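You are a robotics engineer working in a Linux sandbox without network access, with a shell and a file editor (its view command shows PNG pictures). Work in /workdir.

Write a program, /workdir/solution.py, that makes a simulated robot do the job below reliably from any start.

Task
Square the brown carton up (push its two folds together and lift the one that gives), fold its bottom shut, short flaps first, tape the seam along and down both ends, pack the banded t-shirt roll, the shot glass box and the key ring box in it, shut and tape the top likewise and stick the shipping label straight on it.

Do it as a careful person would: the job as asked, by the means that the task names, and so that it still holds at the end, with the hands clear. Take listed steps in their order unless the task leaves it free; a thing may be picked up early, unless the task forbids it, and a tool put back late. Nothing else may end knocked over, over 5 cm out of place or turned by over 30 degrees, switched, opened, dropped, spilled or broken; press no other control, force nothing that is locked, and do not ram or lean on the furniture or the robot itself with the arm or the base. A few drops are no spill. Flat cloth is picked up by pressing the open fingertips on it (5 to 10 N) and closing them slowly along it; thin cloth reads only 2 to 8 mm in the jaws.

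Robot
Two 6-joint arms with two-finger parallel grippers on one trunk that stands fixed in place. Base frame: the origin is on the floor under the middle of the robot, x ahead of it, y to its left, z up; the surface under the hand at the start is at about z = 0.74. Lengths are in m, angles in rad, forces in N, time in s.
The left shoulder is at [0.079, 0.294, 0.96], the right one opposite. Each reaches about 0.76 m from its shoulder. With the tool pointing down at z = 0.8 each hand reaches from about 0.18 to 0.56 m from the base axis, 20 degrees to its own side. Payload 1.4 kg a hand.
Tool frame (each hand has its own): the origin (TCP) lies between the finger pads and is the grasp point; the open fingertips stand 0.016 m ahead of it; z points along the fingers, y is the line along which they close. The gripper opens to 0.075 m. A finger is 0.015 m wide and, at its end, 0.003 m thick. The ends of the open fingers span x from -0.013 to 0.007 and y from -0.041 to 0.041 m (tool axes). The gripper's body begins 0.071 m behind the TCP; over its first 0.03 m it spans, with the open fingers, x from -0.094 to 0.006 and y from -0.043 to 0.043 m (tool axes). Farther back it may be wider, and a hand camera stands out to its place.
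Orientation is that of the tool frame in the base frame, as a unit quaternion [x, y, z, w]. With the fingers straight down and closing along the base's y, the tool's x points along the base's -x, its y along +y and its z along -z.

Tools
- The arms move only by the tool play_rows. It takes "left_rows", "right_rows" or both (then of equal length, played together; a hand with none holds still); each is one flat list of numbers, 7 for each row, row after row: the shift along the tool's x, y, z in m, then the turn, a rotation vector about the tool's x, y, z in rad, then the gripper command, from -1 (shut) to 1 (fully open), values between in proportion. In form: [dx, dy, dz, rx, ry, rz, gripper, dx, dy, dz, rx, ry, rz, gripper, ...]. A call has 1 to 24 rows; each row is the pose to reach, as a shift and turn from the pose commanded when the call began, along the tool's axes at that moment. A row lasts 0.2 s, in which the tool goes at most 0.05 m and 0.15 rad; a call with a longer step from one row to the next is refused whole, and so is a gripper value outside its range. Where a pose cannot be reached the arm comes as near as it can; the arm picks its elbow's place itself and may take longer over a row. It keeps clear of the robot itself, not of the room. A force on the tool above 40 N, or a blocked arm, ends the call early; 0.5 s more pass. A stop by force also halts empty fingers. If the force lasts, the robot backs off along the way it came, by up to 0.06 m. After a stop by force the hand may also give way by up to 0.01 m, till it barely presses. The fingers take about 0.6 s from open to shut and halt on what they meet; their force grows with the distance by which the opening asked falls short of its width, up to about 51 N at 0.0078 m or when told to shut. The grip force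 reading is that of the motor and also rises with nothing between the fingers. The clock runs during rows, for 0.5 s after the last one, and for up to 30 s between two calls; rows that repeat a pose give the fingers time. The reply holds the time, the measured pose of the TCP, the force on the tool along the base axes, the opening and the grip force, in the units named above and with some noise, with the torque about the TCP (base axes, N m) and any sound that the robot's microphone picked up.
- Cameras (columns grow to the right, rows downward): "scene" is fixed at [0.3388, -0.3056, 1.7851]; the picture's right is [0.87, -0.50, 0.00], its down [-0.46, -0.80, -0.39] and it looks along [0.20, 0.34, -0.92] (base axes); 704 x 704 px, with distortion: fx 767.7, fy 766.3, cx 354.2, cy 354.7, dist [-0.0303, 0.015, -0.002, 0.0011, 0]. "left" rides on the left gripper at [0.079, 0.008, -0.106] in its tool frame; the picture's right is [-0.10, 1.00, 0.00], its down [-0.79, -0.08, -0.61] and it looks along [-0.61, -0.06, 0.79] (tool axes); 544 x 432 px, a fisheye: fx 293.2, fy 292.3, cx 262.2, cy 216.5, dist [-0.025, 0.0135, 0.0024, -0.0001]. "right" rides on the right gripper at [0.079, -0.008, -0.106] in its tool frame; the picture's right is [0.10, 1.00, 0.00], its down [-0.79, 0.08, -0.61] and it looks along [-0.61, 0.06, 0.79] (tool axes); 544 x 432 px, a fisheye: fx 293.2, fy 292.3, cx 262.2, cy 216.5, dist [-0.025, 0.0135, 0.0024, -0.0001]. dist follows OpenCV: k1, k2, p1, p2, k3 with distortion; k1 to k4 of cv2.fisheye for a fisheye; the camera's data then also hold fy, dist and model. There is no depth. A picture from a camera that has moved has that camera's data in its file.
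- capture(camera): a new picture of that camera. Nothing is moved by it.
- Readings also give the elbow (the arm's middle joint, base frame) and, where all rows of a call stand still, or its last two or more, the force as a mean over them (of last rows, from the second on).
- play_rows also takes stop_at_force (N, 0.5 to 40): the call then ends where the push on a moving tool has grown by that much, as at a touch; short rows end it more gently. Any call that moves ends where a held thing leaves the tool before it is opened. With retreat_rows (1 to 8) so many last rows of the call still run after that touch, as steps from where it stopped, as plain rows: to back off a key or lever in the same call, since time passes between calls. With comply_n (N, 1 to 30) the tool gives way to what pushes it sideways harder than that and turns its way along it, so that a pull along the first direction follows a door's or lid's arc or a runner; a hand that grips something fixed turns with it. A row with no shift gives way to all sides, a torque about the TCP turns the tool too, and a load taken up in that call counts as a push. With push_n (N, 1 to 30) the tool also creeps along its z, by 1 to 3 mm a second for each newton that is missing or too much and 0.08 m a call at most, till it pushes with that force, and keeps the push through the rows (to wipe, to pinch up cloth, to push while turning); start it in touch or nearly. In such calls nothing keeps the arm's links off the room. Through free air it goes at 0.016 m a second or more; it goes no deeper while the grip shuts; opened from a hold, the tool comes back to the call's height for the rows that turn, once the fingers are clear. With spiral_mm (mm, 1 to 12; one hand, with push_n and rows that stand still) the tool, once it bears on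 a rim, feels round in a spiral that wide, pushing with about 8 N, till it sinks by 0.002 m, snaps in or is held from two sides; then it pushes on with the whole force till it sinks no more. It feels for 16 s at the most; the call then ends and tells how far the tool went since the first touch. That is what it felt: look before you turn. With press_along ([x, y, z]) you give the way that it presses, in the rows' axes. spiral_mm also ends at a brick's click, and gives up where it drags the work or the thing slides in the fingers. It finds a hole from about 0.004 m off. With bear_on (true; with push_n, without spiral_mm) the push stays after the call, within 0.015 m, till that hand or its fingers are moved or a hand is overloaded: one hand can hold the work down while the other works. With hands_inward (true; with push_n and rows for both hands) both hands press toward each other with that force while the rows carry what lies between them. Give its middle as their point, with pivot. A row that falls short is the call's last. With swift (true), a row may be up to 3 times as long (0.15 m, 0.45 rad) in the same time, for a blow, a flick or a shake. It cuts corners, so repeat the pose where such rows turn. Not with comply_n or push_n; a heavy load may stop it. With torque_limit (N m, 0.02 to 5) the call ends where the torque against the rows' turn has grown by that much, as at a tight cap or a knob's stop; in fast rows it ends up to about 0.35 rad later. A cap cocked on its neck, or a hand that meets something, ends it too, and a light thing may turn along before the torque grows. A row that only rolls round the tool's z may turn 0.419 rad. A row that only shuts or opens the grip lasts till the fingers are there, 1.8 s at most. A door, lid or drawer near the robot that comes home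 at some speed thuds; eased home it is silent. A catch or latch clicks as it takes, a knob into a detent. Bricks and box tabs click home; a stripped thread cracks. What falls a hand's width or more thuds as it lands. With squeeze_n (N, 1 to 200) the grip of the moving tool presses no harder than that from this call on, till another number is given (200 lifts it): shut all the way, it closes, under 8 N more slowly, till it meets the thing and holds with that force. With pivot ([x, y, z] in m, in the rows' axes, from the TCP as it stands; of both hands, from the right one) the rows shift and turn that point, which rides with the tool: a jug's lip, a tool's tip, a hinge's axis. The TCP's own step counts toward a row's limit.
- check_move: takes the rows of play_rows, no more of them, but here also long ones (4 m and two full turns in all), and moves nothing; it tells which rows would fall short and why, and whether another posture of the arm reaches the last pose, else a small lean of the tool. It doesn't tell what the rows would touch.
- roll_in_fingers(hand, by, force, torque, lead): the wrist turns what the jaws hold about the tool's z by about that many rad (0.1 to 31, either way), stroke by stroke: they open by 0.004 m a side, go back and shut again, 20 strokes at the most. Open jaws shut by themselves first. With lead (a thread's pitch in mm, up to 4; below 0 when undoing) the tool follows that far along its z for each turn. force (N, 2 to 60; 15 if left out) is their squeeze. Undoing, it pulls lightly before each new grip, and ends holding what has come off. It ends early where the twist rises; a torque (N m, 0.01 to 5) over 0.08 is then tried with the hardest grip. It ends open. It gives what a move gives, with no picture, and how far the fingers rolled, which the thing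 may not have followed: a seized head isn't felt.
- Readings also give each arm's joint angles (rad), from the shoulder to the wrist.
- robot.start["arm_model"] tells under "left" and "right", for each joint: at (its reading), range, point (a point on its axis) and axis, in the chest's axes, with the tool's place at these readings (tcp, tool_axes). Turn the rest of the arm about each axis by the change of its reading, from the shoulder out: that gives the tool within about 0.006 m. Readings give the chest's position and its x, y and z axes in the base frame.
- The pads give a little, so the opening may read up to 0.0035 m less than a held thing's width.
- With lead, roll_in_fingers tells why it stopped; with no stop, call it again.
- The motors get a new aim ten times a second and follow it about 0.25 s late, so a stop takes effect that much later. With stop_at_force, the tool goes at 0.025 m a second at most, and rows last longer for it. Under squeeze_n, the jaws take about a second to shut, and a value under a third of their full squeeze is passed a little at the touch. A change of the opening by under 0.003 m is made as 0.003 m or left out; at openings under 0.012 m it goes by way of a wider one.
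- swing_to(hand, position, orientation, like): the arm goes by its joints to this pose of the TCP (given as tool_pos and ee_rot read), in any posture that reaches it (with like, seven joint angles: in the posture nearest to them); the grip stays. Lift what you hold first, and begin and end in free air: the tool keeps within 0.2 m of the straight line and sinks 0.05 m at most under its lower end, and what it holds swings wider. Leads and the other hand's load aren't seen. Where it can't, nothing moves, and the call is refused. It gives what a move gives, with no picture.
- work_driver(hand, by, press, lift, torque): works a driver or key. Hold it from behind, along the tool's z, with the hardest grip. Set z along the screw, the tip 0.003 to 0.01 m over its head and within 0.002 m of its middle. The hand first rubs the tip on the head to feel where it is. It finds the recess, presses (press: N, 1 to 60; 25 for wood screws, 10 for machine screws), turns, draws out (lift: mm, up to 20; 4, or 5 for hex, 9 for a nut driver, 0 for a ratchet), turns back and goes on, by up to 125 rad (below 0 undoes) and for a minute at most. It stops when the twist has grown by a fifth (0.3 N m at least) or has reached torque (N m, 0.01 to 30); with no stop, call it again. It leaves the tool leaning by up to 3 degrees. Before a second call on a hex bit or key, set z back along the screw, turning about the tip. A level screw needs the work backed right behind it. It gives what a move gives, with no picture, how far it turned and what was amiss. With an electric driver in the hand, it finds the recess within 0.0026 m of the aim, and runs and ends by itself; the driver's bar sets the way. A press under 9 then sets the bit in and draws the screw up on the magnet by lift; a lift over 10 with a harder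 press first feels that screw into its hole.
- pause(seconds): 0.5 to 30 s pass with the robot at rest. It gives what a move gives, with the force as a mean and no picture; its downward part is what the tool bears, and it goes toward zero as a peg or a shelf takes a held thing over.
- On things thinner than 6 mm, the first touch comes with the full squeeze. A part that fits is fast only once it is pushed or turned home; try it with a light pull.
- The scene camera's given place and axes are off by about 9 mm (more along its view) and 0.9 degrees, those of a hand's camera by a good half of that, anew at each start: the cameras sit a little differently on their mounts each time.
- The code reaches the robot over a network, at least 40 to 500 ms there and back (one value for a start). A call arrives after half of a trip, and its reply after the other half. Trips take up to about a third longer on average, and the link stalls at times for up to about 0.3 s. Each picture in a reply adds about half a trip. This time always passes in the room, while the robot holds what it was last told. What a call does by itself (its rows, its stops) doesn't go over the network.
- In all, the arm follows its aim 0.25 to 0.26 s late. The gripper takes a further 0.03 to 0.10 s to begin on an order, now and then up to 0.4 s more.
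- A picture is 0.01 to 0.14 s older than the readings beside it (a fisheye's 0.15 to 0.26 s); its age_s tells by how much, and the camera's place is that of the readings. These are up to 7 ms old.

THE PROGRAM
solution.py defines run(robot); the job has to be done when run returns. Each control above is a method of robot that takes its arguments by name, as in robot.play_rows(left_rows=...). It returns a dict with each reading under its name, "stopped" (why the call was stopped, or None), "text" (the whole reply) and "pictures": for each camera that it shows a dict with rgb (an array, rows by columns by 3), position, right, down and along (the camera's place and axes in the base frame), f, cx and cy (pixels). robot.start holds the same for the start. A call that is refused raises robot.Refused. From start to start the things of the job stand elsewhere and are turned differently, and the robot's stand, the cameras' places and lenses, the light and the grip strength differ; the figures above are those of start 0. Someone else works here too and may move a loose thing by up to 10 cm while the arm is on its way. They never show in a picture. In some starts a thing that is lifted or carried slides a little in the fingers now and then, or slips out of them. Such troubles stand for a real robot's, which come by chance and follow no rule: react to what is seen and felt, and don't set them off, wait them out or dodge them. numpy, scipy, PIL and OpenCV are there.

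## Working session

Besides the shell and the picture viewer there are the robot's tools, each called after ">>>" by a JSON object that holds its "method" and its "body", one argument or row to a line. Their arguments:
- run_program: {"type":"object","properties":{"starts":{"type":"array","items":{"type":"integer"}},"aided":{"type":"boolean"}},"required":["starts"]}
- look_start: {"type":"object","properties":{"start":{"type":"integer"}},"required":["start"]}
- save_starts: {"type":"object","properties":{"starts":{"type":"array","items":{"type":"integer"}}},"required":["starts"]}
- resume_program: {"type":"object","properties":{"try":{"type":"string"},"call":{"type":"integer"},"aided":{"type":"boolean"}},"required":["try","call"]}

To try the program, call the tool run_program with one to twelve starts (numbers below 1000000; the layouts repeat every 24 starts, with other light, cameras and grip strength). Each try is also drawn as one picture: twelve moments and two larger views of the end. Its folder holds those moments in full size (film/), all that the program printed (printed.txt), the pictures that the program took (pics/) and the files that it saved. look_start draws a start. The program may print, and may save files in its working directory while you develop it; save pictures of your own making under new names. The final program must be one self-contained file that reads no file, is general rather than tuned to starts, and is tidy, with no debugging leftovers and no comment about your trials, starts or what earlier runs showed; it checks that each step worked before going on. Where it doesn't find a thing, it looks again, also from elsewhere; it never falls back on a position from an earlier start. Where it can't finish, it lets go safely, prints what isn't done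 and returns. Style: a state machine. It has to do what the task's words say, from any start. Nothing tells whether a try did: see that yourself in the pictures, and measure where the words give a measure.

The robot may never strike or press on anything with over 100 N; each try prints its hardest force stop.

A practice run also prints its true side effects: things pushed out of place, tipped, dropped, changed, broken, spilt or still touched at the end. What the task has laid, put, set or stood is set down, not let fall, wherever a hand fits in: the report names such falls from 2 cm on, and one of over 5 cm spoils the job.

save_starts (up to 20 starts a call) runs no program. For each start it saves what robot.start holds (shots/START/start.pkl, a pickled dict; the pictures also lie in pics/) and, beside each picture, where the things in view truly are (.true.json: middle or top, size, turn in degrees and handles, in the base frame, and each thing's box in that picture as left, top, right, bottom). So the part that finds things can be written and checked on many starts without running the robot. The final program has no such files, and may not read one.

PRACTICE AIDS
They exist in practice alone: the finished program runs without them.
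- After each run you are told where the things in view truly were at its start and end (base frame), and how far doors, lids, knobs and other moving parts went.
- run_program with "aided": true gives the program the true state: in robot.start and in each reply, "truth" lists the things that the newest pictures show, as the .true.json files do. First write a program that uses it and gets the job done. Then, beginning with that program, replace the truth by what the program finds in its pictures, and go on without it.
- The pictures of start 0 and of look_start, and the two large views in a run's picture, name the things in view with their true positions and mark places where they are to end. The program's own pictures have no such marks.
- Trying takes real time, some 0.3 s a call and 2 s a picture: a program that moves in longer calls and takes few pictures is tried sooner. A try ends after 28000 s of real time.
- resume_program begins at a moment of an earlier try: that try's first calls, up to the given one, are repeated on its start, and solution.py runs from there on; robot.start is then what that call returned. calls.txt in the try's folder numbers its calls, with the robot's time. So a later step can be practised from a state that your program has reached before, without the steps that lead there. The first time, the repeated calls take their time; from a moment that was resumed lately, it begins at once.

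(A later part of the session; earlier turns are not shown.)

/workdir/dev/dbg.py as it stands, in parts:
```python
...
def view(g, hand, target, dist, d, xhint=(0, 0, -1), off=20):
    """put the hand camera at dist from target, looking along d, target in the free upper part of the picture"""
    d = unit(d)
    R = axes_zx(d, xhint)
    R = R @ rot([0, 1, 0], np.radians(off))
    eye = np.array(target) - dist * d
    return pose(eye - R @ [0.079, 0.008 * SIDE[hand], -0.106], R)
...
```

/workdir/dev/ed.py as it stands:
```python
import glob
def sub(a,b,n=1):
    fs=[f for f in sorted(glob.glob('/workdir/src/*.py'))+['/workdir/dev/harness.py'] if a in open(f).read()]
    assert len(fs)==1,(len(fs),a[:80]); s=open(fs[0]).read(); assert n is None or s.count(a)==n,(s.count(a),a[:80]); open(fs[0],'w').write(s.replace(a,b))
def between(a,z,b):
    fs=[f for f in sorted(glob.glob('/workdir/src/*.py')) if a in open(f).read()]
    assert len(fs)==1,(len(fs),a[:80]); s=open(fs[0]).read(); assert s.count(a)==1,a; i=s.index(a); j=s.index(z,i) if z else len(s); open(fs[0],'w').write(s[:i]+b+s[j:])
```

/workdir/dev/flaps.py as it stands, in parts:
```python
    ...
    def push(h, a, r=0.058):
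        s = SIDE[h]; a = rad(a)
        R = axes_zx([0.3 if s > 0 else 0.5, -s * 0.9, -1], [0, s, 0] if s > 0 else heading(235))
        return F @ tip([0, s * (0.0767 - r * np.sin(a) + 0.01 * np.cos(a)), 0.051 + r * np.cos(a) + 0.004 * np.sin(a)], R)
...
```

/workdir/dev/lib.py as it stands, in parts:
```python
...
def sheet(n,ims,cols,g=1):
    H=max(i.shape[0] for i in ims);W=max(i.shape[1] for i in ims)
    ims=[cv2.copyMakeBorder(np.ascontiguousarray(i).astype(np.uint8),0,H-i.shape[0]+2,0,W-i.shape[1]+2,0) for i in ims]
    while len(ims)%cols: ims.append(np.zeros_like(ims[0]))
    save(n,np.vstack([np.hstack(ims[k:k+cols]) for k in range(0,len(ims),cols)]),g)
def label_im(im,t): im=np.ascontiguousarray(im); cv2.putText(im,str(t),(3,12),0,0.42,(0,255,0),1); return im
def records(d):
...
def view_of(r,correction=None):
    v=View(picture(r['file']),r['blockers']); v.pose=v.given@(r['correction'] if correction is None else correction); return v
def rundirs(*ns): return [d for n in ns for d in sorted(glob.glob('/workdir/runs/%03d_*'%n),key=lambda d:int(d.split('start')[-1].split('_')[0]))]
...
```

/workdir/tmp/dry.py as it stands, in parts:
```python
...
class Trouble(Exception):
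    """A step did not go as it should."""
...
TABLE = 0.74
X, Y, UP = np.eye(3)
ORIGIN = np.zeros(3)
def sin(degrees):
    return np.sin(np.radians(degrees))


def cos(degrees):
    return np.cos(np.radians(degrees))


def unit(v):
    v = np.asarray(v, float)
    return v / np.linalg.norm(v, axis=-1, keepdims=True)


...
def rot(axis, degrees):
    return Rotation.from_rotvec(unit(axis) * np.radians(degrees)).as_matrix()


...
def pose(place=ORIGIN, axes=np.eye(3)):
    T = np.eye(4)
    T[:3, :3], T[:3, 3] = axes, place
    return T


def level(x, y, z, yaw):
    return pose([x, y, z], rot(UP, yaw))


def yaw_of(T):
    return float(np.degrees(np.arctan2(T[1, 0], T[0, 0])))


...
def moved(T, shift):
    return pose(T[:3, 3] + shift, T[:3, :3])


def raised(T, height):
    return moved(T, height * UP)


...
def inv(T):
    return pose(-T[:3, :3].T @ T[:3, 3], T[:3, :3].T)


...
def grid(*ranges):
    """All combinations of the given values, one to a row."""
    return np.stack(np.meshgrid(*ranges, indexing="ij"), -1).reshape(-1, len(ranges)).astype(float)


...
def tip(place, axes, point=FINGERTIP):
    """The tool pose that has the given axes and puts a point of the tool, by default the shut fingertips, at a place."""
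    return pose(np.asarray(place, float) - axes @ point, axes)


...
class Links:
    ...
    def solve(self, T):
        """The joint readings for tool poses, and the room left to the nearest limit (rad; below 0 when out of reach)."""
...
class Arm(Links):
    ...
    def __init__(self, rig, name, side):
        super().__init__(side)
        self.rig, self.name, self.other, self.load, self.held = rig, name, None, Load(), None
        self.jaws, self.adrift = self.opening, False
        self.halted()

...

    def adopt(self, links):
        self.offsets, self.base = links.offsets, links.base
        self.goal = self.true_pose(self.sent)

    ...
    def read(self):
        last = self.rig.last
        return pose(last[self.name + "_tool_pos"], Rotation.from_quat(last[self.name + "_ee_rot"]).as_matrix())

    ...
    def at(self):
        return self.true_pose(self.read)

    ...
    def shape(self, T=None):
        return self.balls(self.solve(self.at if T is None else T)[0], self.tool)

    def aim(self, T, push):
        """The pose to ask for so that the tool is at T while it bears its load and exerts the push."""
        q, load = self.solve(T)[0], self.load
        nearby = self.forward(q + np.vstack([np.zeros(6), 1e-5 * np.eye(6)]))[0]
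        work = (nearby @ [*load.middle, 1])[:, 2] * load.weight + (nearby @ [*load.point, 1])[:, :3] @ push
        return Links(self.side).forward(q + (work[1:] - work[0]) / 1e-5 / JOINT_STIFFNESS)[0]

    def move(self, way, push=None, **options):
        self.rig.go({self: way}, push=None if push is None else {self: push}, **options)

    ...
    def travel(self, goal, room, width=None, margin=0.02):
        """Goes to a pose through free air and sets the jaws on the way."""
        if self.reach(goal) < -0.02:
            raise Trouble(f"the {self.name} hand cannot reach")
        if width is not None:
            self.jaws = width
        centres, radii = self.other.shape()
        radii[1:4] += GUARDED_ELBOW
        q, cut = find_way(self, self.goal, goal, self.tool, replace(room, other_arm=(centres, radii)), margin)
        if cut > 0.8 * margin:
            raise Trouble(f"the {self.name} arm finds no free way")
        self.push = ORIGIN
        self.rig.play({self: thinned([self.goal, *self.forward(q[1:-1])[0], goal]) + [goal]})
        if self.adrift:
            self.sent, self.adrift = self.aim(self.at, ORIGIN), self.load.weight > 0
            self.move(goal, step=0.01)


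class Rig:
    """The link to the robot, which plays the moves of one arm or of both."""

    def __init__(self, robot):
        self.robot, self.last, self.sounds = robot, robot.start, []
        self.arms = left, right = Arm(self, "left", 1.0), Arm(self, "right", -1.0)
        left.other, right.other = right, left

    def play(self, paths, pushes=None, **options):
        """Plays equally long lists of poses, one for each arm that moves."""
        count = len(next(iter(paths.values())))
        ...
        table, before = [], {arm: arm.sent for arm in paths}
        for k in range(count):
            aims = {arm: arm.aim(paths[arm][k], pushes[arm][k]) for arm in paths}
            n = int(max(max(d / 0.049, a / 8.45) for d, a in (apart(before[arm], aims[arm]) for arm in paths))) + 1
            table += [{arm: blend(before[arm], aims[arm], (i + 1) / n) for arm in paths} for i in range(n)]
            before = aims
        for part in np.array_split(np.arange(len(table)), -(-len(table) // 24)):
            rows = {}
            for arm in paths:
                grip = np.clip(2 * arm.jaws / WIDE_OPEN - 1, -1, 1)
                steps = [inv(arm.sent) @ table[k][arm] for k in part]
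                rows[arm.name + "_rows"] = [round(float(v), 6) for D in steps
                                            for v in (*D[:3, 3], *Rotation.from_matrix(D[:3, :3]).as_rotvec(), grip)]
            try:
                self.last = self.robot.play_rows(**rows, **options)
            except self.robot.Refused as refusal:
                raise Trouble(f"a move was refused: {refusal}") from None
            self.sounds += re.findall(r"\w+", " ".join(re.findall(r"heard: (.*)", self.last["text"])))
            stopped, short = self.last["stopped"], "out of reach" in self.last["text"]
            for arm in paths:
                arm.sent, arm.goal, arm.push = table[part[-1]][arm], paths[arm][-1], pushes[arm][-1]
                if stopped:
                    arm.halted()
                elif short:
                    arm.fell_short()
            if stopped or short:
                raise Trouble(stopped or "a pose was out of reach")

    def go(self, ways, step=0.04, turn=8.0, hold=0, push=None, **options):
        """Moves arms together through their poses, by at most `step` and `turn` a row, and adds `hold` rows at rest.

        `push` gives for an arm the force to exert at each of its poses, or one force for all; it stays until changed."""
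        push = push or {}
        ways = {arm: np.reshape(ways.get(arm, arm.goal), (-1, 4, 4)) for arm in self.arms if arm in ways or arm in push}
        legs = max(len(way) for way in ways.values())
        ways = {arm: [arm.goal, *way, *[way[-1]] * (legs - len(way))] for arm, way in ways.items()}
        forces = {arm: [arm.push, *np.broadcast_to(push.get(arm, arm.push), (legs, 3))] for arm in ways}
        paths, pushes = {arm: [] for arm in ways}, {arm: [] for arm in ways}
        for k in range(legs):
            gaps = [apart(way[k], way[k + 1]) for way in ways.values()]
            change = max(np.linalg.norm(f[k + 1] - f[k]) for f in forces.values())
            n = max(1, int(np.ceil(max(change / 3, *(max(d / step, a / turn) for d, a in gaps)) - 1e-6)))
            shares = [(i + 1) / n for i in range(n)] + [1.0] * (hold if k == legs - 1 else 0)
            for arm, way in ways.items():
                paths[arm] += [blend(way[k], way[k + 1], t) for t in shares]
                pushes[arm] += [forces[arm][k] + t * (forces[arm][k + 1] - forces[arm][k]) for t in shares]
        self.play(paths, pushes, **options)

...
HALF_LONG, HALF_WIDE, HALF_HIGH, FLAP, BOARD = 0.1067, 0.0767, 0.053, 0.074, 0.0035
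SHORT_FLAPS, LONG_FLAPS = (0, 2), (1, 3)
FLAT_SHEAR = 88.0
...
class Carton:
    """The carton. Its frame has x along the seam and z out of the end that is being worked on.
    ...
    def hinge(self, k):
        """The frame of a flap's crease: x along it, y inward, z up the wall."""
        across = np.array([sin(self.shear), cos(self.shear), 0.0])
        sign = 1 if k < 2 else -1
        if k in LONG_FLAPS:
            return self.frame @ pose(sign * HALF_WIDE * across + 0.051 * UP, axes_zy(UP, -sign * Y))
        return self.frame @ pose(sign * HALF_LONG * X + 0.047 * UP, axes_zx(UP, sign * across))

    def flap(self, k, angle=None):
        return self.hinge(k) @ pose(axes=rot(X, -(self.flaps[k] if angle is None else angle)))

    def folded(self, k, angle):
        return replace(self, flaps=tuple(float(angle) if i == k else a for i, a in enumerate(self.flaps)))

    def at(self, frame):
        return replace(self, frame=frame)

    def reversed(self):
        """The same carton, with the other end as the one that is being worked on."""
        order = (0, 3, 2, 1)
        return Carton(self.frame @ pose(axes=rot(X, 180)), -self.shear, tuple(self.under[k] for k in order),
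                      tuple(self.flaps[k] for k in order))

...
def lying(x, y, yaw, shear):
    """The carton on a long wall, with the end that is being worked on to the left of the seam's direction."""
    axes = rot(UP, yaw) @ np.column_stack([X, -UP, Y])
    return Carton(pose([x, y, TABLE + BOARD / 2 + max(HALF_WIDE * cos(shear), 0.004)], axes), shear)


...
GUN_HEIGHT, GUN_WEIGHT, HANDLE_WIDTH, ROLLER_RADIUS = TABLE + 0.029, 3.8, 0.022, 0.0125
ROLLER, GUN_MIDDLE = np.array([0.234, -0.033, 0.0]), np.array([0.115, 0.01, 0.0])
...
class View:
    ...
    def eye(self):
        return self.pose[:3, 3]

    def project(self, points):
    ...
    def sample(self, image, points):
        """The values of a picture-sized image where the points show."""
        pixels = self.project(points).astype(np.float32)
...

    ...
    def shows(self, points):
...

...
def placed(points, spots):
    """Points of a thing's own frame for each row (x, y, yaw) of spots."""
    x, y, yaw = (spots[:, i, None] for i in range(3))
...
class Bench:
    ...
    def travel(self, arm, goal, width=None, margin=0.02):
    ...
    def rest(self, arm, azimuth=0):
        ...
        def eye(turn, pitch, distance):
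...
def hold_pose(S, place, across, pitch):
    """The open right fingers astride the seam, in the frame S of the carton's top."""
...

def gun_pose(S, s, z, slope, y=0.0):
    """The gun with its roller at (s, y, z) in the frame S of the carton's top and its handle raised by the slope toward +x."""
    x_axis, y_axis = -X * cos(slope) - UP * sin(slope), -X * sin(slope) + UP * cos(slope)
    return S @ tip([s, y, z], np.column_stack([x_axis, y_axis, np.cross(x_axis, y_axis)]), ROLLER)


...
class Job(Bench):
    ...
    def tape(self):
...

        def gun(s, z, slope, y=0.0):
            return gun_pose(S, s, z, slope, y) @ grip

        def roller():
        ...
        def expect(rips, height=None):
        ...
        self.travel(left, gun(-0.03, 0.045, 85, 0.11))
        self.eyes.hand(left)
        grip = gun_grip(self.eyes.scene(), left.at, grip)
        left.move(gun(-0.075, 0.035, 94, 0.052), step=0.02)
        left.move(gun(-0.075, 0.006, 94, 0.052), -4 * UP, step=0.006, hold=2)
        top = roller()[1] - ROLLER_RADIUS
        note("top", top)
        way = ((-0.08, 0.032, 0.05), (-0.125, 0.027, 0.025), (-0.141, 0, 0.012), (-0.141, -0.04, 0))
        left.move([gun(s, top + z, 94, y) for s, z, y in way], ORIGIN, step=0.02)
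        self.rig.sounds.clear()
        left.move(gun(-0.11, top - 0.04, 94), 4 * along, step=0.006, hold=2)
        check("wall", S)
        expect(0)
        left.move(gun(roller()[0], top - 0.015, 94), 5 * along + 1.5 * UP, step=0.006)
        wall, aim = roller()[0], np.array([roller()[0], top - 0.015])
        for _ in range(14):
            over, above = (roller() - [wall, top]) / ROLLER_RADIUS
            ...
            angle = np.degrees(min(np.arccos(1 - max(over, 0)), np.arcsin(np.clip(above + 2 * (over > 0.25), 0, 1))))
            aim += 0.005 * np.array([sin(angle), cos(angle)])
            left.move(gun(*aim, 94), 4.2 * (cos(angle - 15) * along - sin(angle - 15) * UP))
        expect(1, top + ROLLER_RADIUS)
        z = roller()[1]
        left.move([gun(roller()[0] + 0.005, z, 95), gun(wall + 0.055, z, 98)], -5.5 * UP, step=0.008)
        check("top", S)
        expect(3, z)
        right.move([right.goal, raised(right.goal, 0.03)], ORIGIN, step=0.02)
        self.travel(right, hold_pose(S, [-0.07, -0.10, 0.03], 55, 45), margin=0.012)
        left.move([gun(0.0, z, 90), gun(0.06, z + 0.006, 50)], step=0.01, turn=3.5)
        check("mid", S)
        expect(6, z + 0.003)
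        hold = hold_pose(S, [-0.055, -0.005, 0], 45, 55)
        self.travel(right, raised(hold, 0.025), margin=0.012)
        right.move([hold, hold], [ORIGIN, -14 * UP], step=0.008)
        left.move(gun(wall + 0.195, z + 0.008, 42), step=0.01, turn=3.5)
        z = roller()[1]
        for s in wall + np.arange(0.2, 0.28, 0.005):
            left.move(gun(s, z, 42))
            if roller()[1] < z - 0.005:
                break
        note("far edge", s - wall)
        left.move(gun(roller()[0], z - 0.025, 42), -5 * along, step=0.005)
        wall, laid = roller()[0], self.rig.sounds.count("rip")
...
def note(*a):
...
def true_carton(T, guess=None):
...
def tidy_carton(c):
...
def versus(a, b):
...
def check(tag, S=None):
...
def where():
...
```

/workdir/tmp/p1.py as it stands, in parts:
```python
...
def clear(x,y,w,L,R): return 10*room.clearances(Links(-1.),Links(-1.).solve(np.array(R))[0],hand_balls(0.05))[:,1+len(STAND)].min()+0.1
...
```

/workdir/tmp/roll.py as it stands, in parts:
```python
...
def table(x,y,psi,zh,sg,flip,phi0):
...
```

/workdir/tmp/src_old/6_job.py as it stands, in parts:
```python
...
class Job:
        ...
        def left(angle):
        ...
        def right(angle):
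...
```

```bash
cd /workdir
python3 - <<'E'
exec(open('dev/ed.py').read())
between('''        self.jaws, self.adrift = self.opening, False''','''    def adopt(self, links):''','''        self.jaws, self.sent, self.goal, self.push = self.opening, self.read, self.at, ORIGIN

    def take_aim(self):
        """Gives the arm its aim as a pose rather than a step, since a stopped call leaves it unknown."""
        try:
            self.rig.last = self.rig.robot.swing_to(hand=self.name, position=self.sent[:3, 3].tolist(), like=list(self.rig.last[self.name + "_joint angles"]),
                                                    orientation=Rotation.from_matrix(self.sent[:3, :3]).as_quat().tolist())
        except self.rig.robot.Refused:
            self.sent, self.goal, self.push = self.read, self.at, ORIGIN

''')
between('''        if self.adrift:
''','''

class Rig:''','')
between('''            stopped, short = self.last["stopped"]''','''    def go(self, ways''','''            for arm in paths:
                arm.sent, arm.goal, arm.push = table[part[-1]][arm], paths[arm][-1], pushes[arm][-1]
            if trouble := self.last["stopped"] or ("out of reach" in self.last["text"] and "a pose was out of reach"):
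                for arm in paths:
                    arm.sent, arm.goal, arm.push = arm.aim(arm.at, ORIGIN), arm.at, ORIGIN
                for arm in self.arms:
                    arm.take_aim()
                raise Trouble(trouble)

''')
sub('''def gun_pose(S, s, z, slope, y=0.0):
    """The gun with its roller at (s, y, z) in the frame S of the carton's top and its handle raised by the slope toward +x."""
    x_axis, y_axis = -X * cos(slope) - UP * sin(slope), -X * sin(slope) + UP * cos(slope)
    return S @ tip([s, y, z], np.column_stack([x_axis, y_axis, np.cross(x_axis, y_axis)]), ROLLER)''',
'''def gun_pose(S, s, z, slope, y=0.0, lean=0):
    """The gun with its roller at (s, y, z) in the frame S of the carton's top, its handle raised by the slope and leaning to +y."""
    x_axis, y_axis = -X * cos(slope) - UP * sin(slope), -X * sin(slope) + UP * cos(slope)
    return S @ tip([s, y, z], rot(X, -lean) @ np.column_stack([x_axis, y_axis, np.cross(x_axis, y_axis)]), ROLLER)''')
sub('''        def gun(s, z, slope, y=0.0):
            return gun_pose(S, s, z, slope, y) @ grip
''','''        def gun(*place, **leaning):
            return gun_pose(S, *place, **leaning) @ grip
''')
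between('''        left.move([gun(s, top + z, 94, y) for s, z, y in way]''','''        right.move([right.goal, raised(right.goal, 0.03)], ORIGIN, step=0.02)
        self.travel(right, hold_pose(S, [-0.07''','''        left.move([gun(s, top + z, 94, y, lean=5) for s, z, y in way], ORIGIN, step=0.02)
        self.rig.sounds.clear()
        left.move(gun(-0.11, top - 0.04, 94, lean=5), 4 * along, step=0.006, hold=2)
        check("wall", S)
        expect(0)
        left.move(gun(roller()[0], top - 0.007, 94, lean=5), 4.2 * along + 0.5 * UP, step=0.006)
        wall = roller()[0]
        for s, z in ((0, -0.002), (0, 0.001), (0, 0.004), (0, 0.007), (0.002, 0.01), (0.006, 0.013), (0.012, 0.015), (0.02, 0.016)):
            note("  edge", 1000 * (roller() - [wall, top]))
            if roller()[0] > wall + ROLLER_RADIUS:
                break
            left.move(gun(wall + s, top + z, 94, lean=5), 2.5 * along)
        if roller()[0] < wall + ROLLER_RADIUS or roller()[1] < top + 0.005:
            raise Trouble("the roller does not get over the edge")
        z = top + ROLLER_RADIUS
        left.move([gun(wall + 0.021, z, 95, lean=4), gun(wall + 0.055, z, 98)], -5.5 * UP, step=0.008)
        check("top", S)
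        expect(3, z)
''')
sub('''        left.move([gun(0.0, z, 90), gun(0.06, z + 0.006, 50)], step=0.01, turn=3.5)
        check("mid", S)
        expect(6, z + 0.003)''','''        left.move([gun(0.0, z, 90), gun(0.06, z + 0.005, 50)], step=0.01, turn=3.5)
        check("mid", S)
        expect(6, z)''')
sub('''        left.move(gun(wall + 0.195, z + 0.008, 42), step=0.01, turn=3.5)''','''        left.move(gun(wall + 0.195, z + 0.007, 42), step=0.01, turn=3.5)''')
s=open('dev/dryrun').read()
s=s.replace("""        if f and a.held and 'aim' in f.f_locals and 'z' not in f.f_locals and f.f_locals['aim'][1]>f.f_locals['top']+0.002: G=moved(G,0.004*f.f_locals['along'])
""","""        if f and a.held and 2.4<a.push@f.f_locals['along']<2.6 and f.f_locals['z']>0.006: G=moved(G,0.018*f.f_locals['along'])
""").replace("if f and a.held and 's' in f.f_locals and f.f_locals['s']>0.118","if f and a.held and 'hold' in f.f_locals and f.f_locals['s']>0.118")
open('dev/dryrun','w').write(s)
E
dev/dryall 0 8; python3 - <<'E'
exec(open('/workdir/dev/lib.py').read())
from collections import Counter
c=Counter()
for d in rundirs(82,84):
    for r in records(d):
        if r['kind'] in('find_carton',): c[(r['state'],r['camera'])]+=1
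print(c)
E
```

```text
start 0 [0. 0.]
    !!CLUTTER park 1296:pick_up right -0.007
    !!CLUTTER park 1296:grip<pick_up right -0.007
start 8 [-0.05  0.  ]
    !!HIT park 1296:pick_up right label -0.001
Counter({('shut_long', 'scene'): 142, ('close', 'scene'): 76, ('fold_short', 'scene'): 69, ('place_flat', 'scene'): 43, ('latch', 'scene'): 34, ('pack', 'scene'): 15, ('square_up', 'scene'): 14, ('stand_up', 'scene'): 12, ('tape', 'scene'): 8, ('place_flat', 'left'): 7, ('turn_over', 'scene'): 5, ('place_flat', 'right'): 3, ('label', 'scene'): 2})
```

```bash
cd /workdir; cat > src/5_eyes_carton.py <<'E'
# ------------------------------------------------------------------------------------------------- seeing the carton

def boards(carton):
    """The four flaps at the worked end, the four at the other and the four walls, each as a corner and two sides."""
    ends, found = (carton, carton.reversed()), []
    for end, k in itertools.product(ends, range(4)):
        found.append((end.flap(k), 0.105 if k in LONG_FLAPS else 0.073, FLAP))
    for k in range(4):
        found.append((carton.hinge(k), *((HALF_LONG, -0.102) if k in LONG_FLAPS else (HALF_WIDE, -0.094))))
    return np.array([(T[:3, 3] - half * T[:3, 0], 2 * half * T[:3, 0], height * T[:3, 2]) for T, half, height in found])


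def edge_points(shapes):
    """Points along the boards' edges and the steps between them, by board, edge (crease, free edge, both sides) and point."""
    corner, u, v = np.moveaxis(shapes, 1, 0)
    starts, sides = np.stack([corner, corner + v, corner, corner + u], 1), np.stack([u, u, v, v], 1)
    points = starts[:, :, None] + sides[:, :, None] * ((np.arange(8) + 0.5) / 8)[:, None]
    return points, np.broadcast_to(sides[:, :, None] / 8, points.shape)


def first_hit(eye, points, shapes):
    """Where the rays to the points first meet one of the boards, as a share of their length."""
    corner, u, v = np.moveaxis(shapes, 1, 0)
    local = np.linalg.inv(np.stack([u, v, np.cross(u, v)], -1))
    start, rays = np.einsum("bij,bj->bi", local, eye - corner), np.einsum("bij,nj->nbi", local, points - eye)
    share = -start[:, 2] / (rays[..., 2] + 1e-12)
    inside = (np.abs(start[:, :2] + share[..., None] * rays[..., :2] - 0.5) < 0.51).all(-1)
    return np.where(inside & (share > 0), share, np.inf).min(1)


class Sketch:
    """The edges that a carton would show in a view, and how the picture changes across each of them."""

    OFFSETS = np.linspace(-0.016, 0.016, 33)

    def __init__(self, view, carton):
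        self.view, self.carton, shapes = view, carton, boards(carton)
        points, steps = edge_points(shapes)
        marked = np.zeros(points.shape[:3], bool)
        marked[:8, 1:], marked[:4, 0] = True, np.array(carton.flaps)[:, None] > 35
        normals = np.repeat(unit(np.cross(shapes[:, 1], shapes[:, 2])), 32, 0)
        points, steps = points.reshape(-1, 3), steps.reshape(-1, 3)
        if carton.standing:
            shapes = np.vstack([shapes, [(shapes[6, 0] * [1, 1, 0] + TABLE * UP, shapes[6, 1], shapes[4, 0] + shapes[4, 1] - shapes[6, 0])]])
        across = np.cross(steps, unit(points - view.eye)) + 1e-9
        free = [np.isinf(first_hit(view.eye, points + side * 0.005 * unit(across), shapes)) for side in (1, -1)]
        in_front = (1 - first_hit(view.eye, points, shapes)) * np.linalg.norm(points - view.eye, axis=1) < 0.003
        self.used = used = np.flatnonzero(in_front & (marked.ravel() | free[0] | free[1]) & view.shows(points))
        self.rim, self.lengths = (free[0] != free[1])[used], np.linalg.norm(across[used], axis=1)
        self.across, self.steps = unit(across[used]) * np.where(free[0][used], 1, -1)[:, None], steps[used]
        self.points = points[used] + self.across * (self.rim * BOARD / 2 * np.abs((self.across * normals[used]).sum(1)))[:, None]

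    def strengths(self, offsets):
        """For each point and offset across its edge, how clear an edge shows there, from 0 to 1."""
        points = self.points[:, None, None] + np.r_[offsets[0] - 0.001, offsets, offsets[-1] + 0.001][:, None] * self.across[:, None, None]
        light, red, yellow = np.moveaxis(self.view.sample(self.view.tones, points + np.linspace(-0.4, 0.4, 4)[:, None, None] * self.steps[:, None, None]).mean(1), -1, 0)
        fall, change = (yellow + red / 2)[:, :-2] - (yellow + red / 2)[:, 2:], np.abs(light[:, :-2] - light[:, 2:])
        strength = np.where(self.rim[:, None], np.maximum(fall, 0) / 0.2, cv2.blur(change, (3, 1)) / 0.15)
        return strength ** 2 / (1 + strength ** 2)

    def support(self):
        """The length of the edges that the picture bears out, less a cost for all of them, and their share of the whole."""
        if self.lengths.sum() < 0.3:
            return -1.0, 0.0
        borne = self.strengths(self.OFFSETS[15:18]).max(1) @ self.lengths
        return borne - 0.4 * self.lengths.sum(), borne / self.lengths.sum()

    def placed_best(self, reach, turn):
        """The carton shifted and turned, within the limits, to where its outline best parts brown from grey."""
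        F, rim = self.carton.frame, np.flatnonzero(self.rim)[::2]
        shifts = np.arange(-reach, reach + 0.001, 0.01)
        spots, brown = grid(F[0, 3] + shifts, F[1, 3] + shifts, np.arange(-turn, turn + 1, 6)), self.view.tones @ np.float32([0, 0.5, 1])
        inner, outer = (self.view.sample(brown, placed(self.points[rim] + side * self.across[rim] - F[:3, 3] * [1, 1, 0], spots)) for side in (-0.008, 0.008))
        x, y, yaw = spots[np.argmax(np.clip(inner - outer, -0.2, 0.6) @ self.lengths[rim])]
        return self.carton.at(pose([x, y, F[2, 3]], rot(UP, yaw) @ F[:3, :3]))

    def fitted(self, blur):
        """The carton changed a little, so that its edges fall on those in the picture that are within about `blur`."""
        carton, F = self.carton, self.carton.frame
        spread = np.array([0.02, 0.02, 10, 10, *[10 if carton.standing else 0.5] * 4])

        def changed(dx, dy, turn, shear, *flaps):
            spot = F[0, 3] + dx, F[1, 3] + dy, yaw_of(F) + turn
            frame = level(*spot[:2], F[2, 3], spot[2]) if carton.standing else lying(*spot, carton.shear + shear).frame
            return Carton(frame, min(carton.shear + shear, FLAT_SHEAR + 1), tuple(np.clip(np.add(carton.flaps, flaps), -30, 91).tolist()), carton.under)

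        shapes = [edge_points(boards(changed(*change)))[0].reshape(-1, 3)[self.used] for change in np.vstack([np.zeros(8), -0.02 * np.diag(spread)])]
        slopes = np.column_stack([((shapes[0] - shape) * self.across).sum(1) / 0.02 for shape in shapes[1:]])
        strengths, change = self.strengths(self.OFFSETS) ** 2, np.zeros(8)
        for width in np.geomspace(blur, 0.0012, 12):
            pull = strengths * np.exp(-0.5 * ((self.OFFSETS - (slopes @ change)[:, None]) / width) ** 2)
            weights = self.lengths * pull.sum(1) / (pull.sum(1) + 0.4) / 0.02 / width ** 2
            targets = pull @ self.OFFSETS / (pull.sum(1) + 1e-9)
            change = np.linalg.solve(slopes.T * weights @ slopes + 3 * np.eye(8), slopes.T @ (weights * targets))
        return changed(*change * spread)


def match_carton(view, guess, reach, turn):
    """Fits a carton to a view. Returns how well it matches, the share of its edges that show, and the carton."""
    sketch = Sketch(view, guess)
    if sketch.lengths[sketch.rim].sum() < 0.25:
        return -1.0, 0.0, guess
    carton = Sketch(view, sketch.placed_best(reach, turn)).fitted(0.007)
    for blur in (0.004, 0.002):
        for k in range(4 * carton.standing):
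            angles = [carton.flaps[k], *range(-10, 91, 5)]
            scores = [Sketch(view, carton.folded(k, a)).support()[0] - 0.0008 * abs(a - guess.flaps[k]) for a in angles]
            carton = carton.folded(k, angles[np.argmax(scores)])
        carton = Sketch(view, carton).fitted(blur)
    return *Sketch(view, carton).support(), carton


def find_carton(view, guess):
    """The carton: about as it is guessed to be, else farther off, else in any other way that it may have come to rest."""
    x, y, yaw = *guess.frame[:2, 3], yaw_of(guess.frame)
    standing = [c.at(level(x, y, TABLE + (HALF_HIGH if min(c.under) > 75 else 0.125), yaw)) for c in (guess, guess.reversed())
                if min(c.under) > 75 or max(c.under) < 20]
    on_side = [lying(x, y, yaw, shear) for shear in (FLAT_SHEAR, 76, 62, 47, 32, 17, 2, -13) if max(guess.flaps + guess.under) < 20]
    likely = [guess] if guess.standing else on_side
    for shapes, reach, turn in ((likely, 0.04, 18), (likely, 0.15, 42), (standing + on_side, 0.15, 90)):
        _, share, carton = max((match_carton(view, shape, reach, turn) for shape in shapes), key=lambda match: match[0])
        if share > 0.62:
            return carton
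    return None


E
cat > dev/tc.py <<'E'
# offline test of find_carton on recorded views
import sys
exec(open('/workdir/dev/lib.py').read())
def cases(*runs):
    seen=set()
    for d in rundirs(*runs):
        for r in records(d):
            if r['kind']=='find_carton' and r['file']:
                g=r['args'][0]; t=tidy_carton(true_carton(r['T'],g))
                if t is None: continue
                key=(d,r['camera'],tuple(np.round(t.frame[:3,3],3)),tuple(np.round(t.flaps)),round(t.shear),tuple(np.round(r['at']['right'][:3,3],2)),tuple(np.round(r['at']['left'][:3,3],2)))
                if key in seen: continue
                seen.add(key); yield r,g,t
def draw(v,c,im=None,sc=2,h=150):
    s=Sketch(v,c); u0=v.project(c.frame[:3,3]).astype(int); o=np.maximum(u0-h,0)
    im=cv2.resize(v.rgb[o[1]:o[1]+2*h,o[0]:o[0]+2*h],None,fx=sc,fy=sc,interpolation=cv2.INTER_CUBIC)
    st=s.strengths(s.OFFSETS[15:18]).max(1)
    for p,rim,w in zip(v.project(s.points),s.rim,st): cv2.circle(im,tuple(((p-o+0.5)*sc-0.5).round().astype(int).tolist()),2 if rim else 1,(int(255*(1-w)),int(255*w),255*(not rim)),-1)
    return im
def name(r): return '%s:%d %s'%(r['dir'][-11:].split('/')[-1].replace('_start',':'),r['n'],r['state'])
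E
cat > tmp/t4.py <<'E'
exec(open('dev/tc.py').read())
ims=[]
for r,g,t in cases(84):
    if not r['dir'].endswith('12'): continue
    v=view_of(r); t0=time.time(); likely=[g] if g.standing else [lying(*g.frame[:2,3],yaw_of(g.frame),s) for s in (88,76,62,47,32,17,2,-13)]
    m=max((match_carton(v,s,0.04,18) for s in likely),key=lambda m:m[0])
    print(name(r),'%.2f %.2f'%m[:2],versus(m[2],t),np.round(t.flaps),'%.1fs'%(time.time()-t0))
    if r['n'] in (143,167,178,195,232,251,281,331,390,419,438,450): ims.append(label_im(draw(v,m[2],sc=1.3,h=135),r['n']))
sheet('a',ims,4,0.8)
E
python3 tmp/t4.py
```

```text
084:12:120 place_flat 0.16 0.45 [-4.7 -1.7  0. ] 0.1 shear 1 flaps [ 0.  0. -0.  0.] [0. 0. 0. 0.] 0.4s
084:12:135 place_flat 0.17 0.46 [-4.8 -2.3  0. ] -0.1 shear 1 flaps [ 0. -0. -0.  0.] [0. 0. 0. 0.] 0.4s
084:12:143 place_flat 0.13 0.46 [-4.9 -0.7  9.3] -0.6 shear -8 flaps [ 0.  0. -0.  0.] [0. 0. 0. 0.] 0.4s
084:12:167 square_up 0.44 0.67 [-2.8  1.6  0.2] -0.2 shear -1 flaps [ 0. -0.  0.  0.] [0. 0. 0. 0.] 0.4s
084:12:178 stand_up 0.45 0.56 [-5.5  2.7 -1.2] 0.0 shear -0 flaps [-2.  4.  2. -5.] [ 0.  0. -0.  0.] 0.6s
084:12:195 close 0.47 0.57 [-4.4  2.2  0. ] -0.2 shear -0 flaps [-2.  3.  2. -4.] [ 0.  0. -0.  0.] 0.6s
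084:12:205 fold_short 0.58 0.63 [-5.8  5.2  0. ] -0.3 shear -1 flaps [-0.  5.  1. -5.] [22. -2. -0.  0.] 0.7s
084:12:214 fold_short 0.64 0.63 [-4.2  4.3 -0. ] -0.3 shear -0 flaps [ 0.  3.  0. -4.] [22. -1. 22.  0.] 0.7s
084:12:223 fold_short 0.77 0.65 [-5.1  5.1  0. ] -0.3 shear -0 flaps [-21.   4.  -0.  -3.] [22. -1. 22.  0.] 0.7s
084:12:231 fold_short 0.71 0.65 [-5.6  4.6  0.1] -0.1 shear 0 flaps [-48.   4.   1.  -4.] [49. -2. 49. -2.] 0.6s
084:12:251 latch 0.59 0.73 [-0.6  3.1 -0.1] 0.1 shear 1 flaps [-1.  0.  6.  0.] [87. 43. 85.  0.] 0.5s
084:12:263 shut_long 0.45 0.64 [-1.4  1.5  0. ] -0.2 shear -0 flaps [ 4. -1.  5.  1.] [87. 42. 85.  1.] 0.6s
084:12:271 shut_long 0.46 0.63 [-1.6  2.5 -0.1] -0.1 shear 0 flaps [ 5.  1.  5. -0.] [86. 41. 86. 37.] 0.5s
084:12:281 shut_long 0.27 0.62 [-1.8  2.7 -0. ] -0.2 shear -0 flaps [ -0. -11.   0.   1.] [90. 90. 90. 90.] 0.5s
084:12:331 tape 0.37 0.59 [-1.5  1.8  0.1] -0.1 shear 0 flaps [-15. -56. -10. -72.] [90. 90. 90. 90.] 0.6s
084:12:342 turn_over 0.41 0.63 [-2.6  1.6  0.6] -0.2 shear 1 flaps [-1.  0.  1.  1.] [-0.  2.  0.  1.] 0.6s
084:12:345 pack 0.45 0.65 [-2.8  1.5 -0. ] -0.2 shear 1 flaps [-1.  0.  1.  1.] [-0.  2.  0.  1.] 0.6s
084:12:360 pack 0.36 0.60 [-4.8  1.   0.3] -0.3 shear 1 flaps [-2. -0.  3.  2.] [0. 1. 0. 1.] 0.6s
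084:12:377 pack 0.40 0.59 [6.  2.6 0. ] -0.6 shear 0 flaps [ 6.  1. -6.  1.] [-0.  1.  0.  1.] 0.6s
084:12:389 close 0.36 0.57 [ 6.1  2.4 -0. ] -0.2 shear 0 flaps [ 6.  0. -6.  1.] [-0.  0.  0.  1.] 0.6s
084:12:401 fold_short 0.54 0.58 [-2.6  2.4  0. ] -0.3 shear 0 flaps [-22.   1.   1.  -0.] [23.  0.  0.  1.] 0.6s
084:12:410 fold_short 0.60 0.58 [-2.7  2.6 -0. ] -0.6 shear -0 flaps [-22.   1.   0.  -1.] [23.  0. 22.  1.] 0.7s
084:12:418 fold_short 0.61 0.59 [-2.8  2.8  0. ] -0.6 shear -0 flaps [-50.   1.   1.  -1.] [50.  0. 50.  1.] 0.5s
084:12:438 latch 0.54 0.69 [-1.1  3.1 -0.2] 0.3 shear 2 flaps [ 0. -0.  4.  0.] [86. 44. 87.  0.] 0.6s
084:12:450 shut_long 0.51 0.63 [-2.   1.7  0.3] 0.0 shear 0 flaps [ 5. -0.  4.  0.] [86. 43. 87. -0.] 0.7s
084:12:458 shut_long 0.53 0.63 [-2.   1.9 -0.3] -0.1 shear 0 flaps [ 5.  1.  4. -0.] [86. 43. 87. 32.] 0.6s
084:12:468 shut_long 0.25 0.58 [-2.4  1.7  0.1] -0.2 shear 0 flaps [  0. -10.   0.   1.] [90. 90. 90. 90.] 0.6s
084:12:518 tape 0.36 0.54 [-1.9  2.1  0.1] -0.3 shear -0 flaps [ -8. -10. -84. -74.] [90. 90. 90. 90.] 0.6s
084:12:533 label 0.37 0.54 [-2.   2.1  0. ] -0.3 shear -0 flaps [-11. -54. -83. -74.] [90. 90. 90. 90.] 0.6s
```

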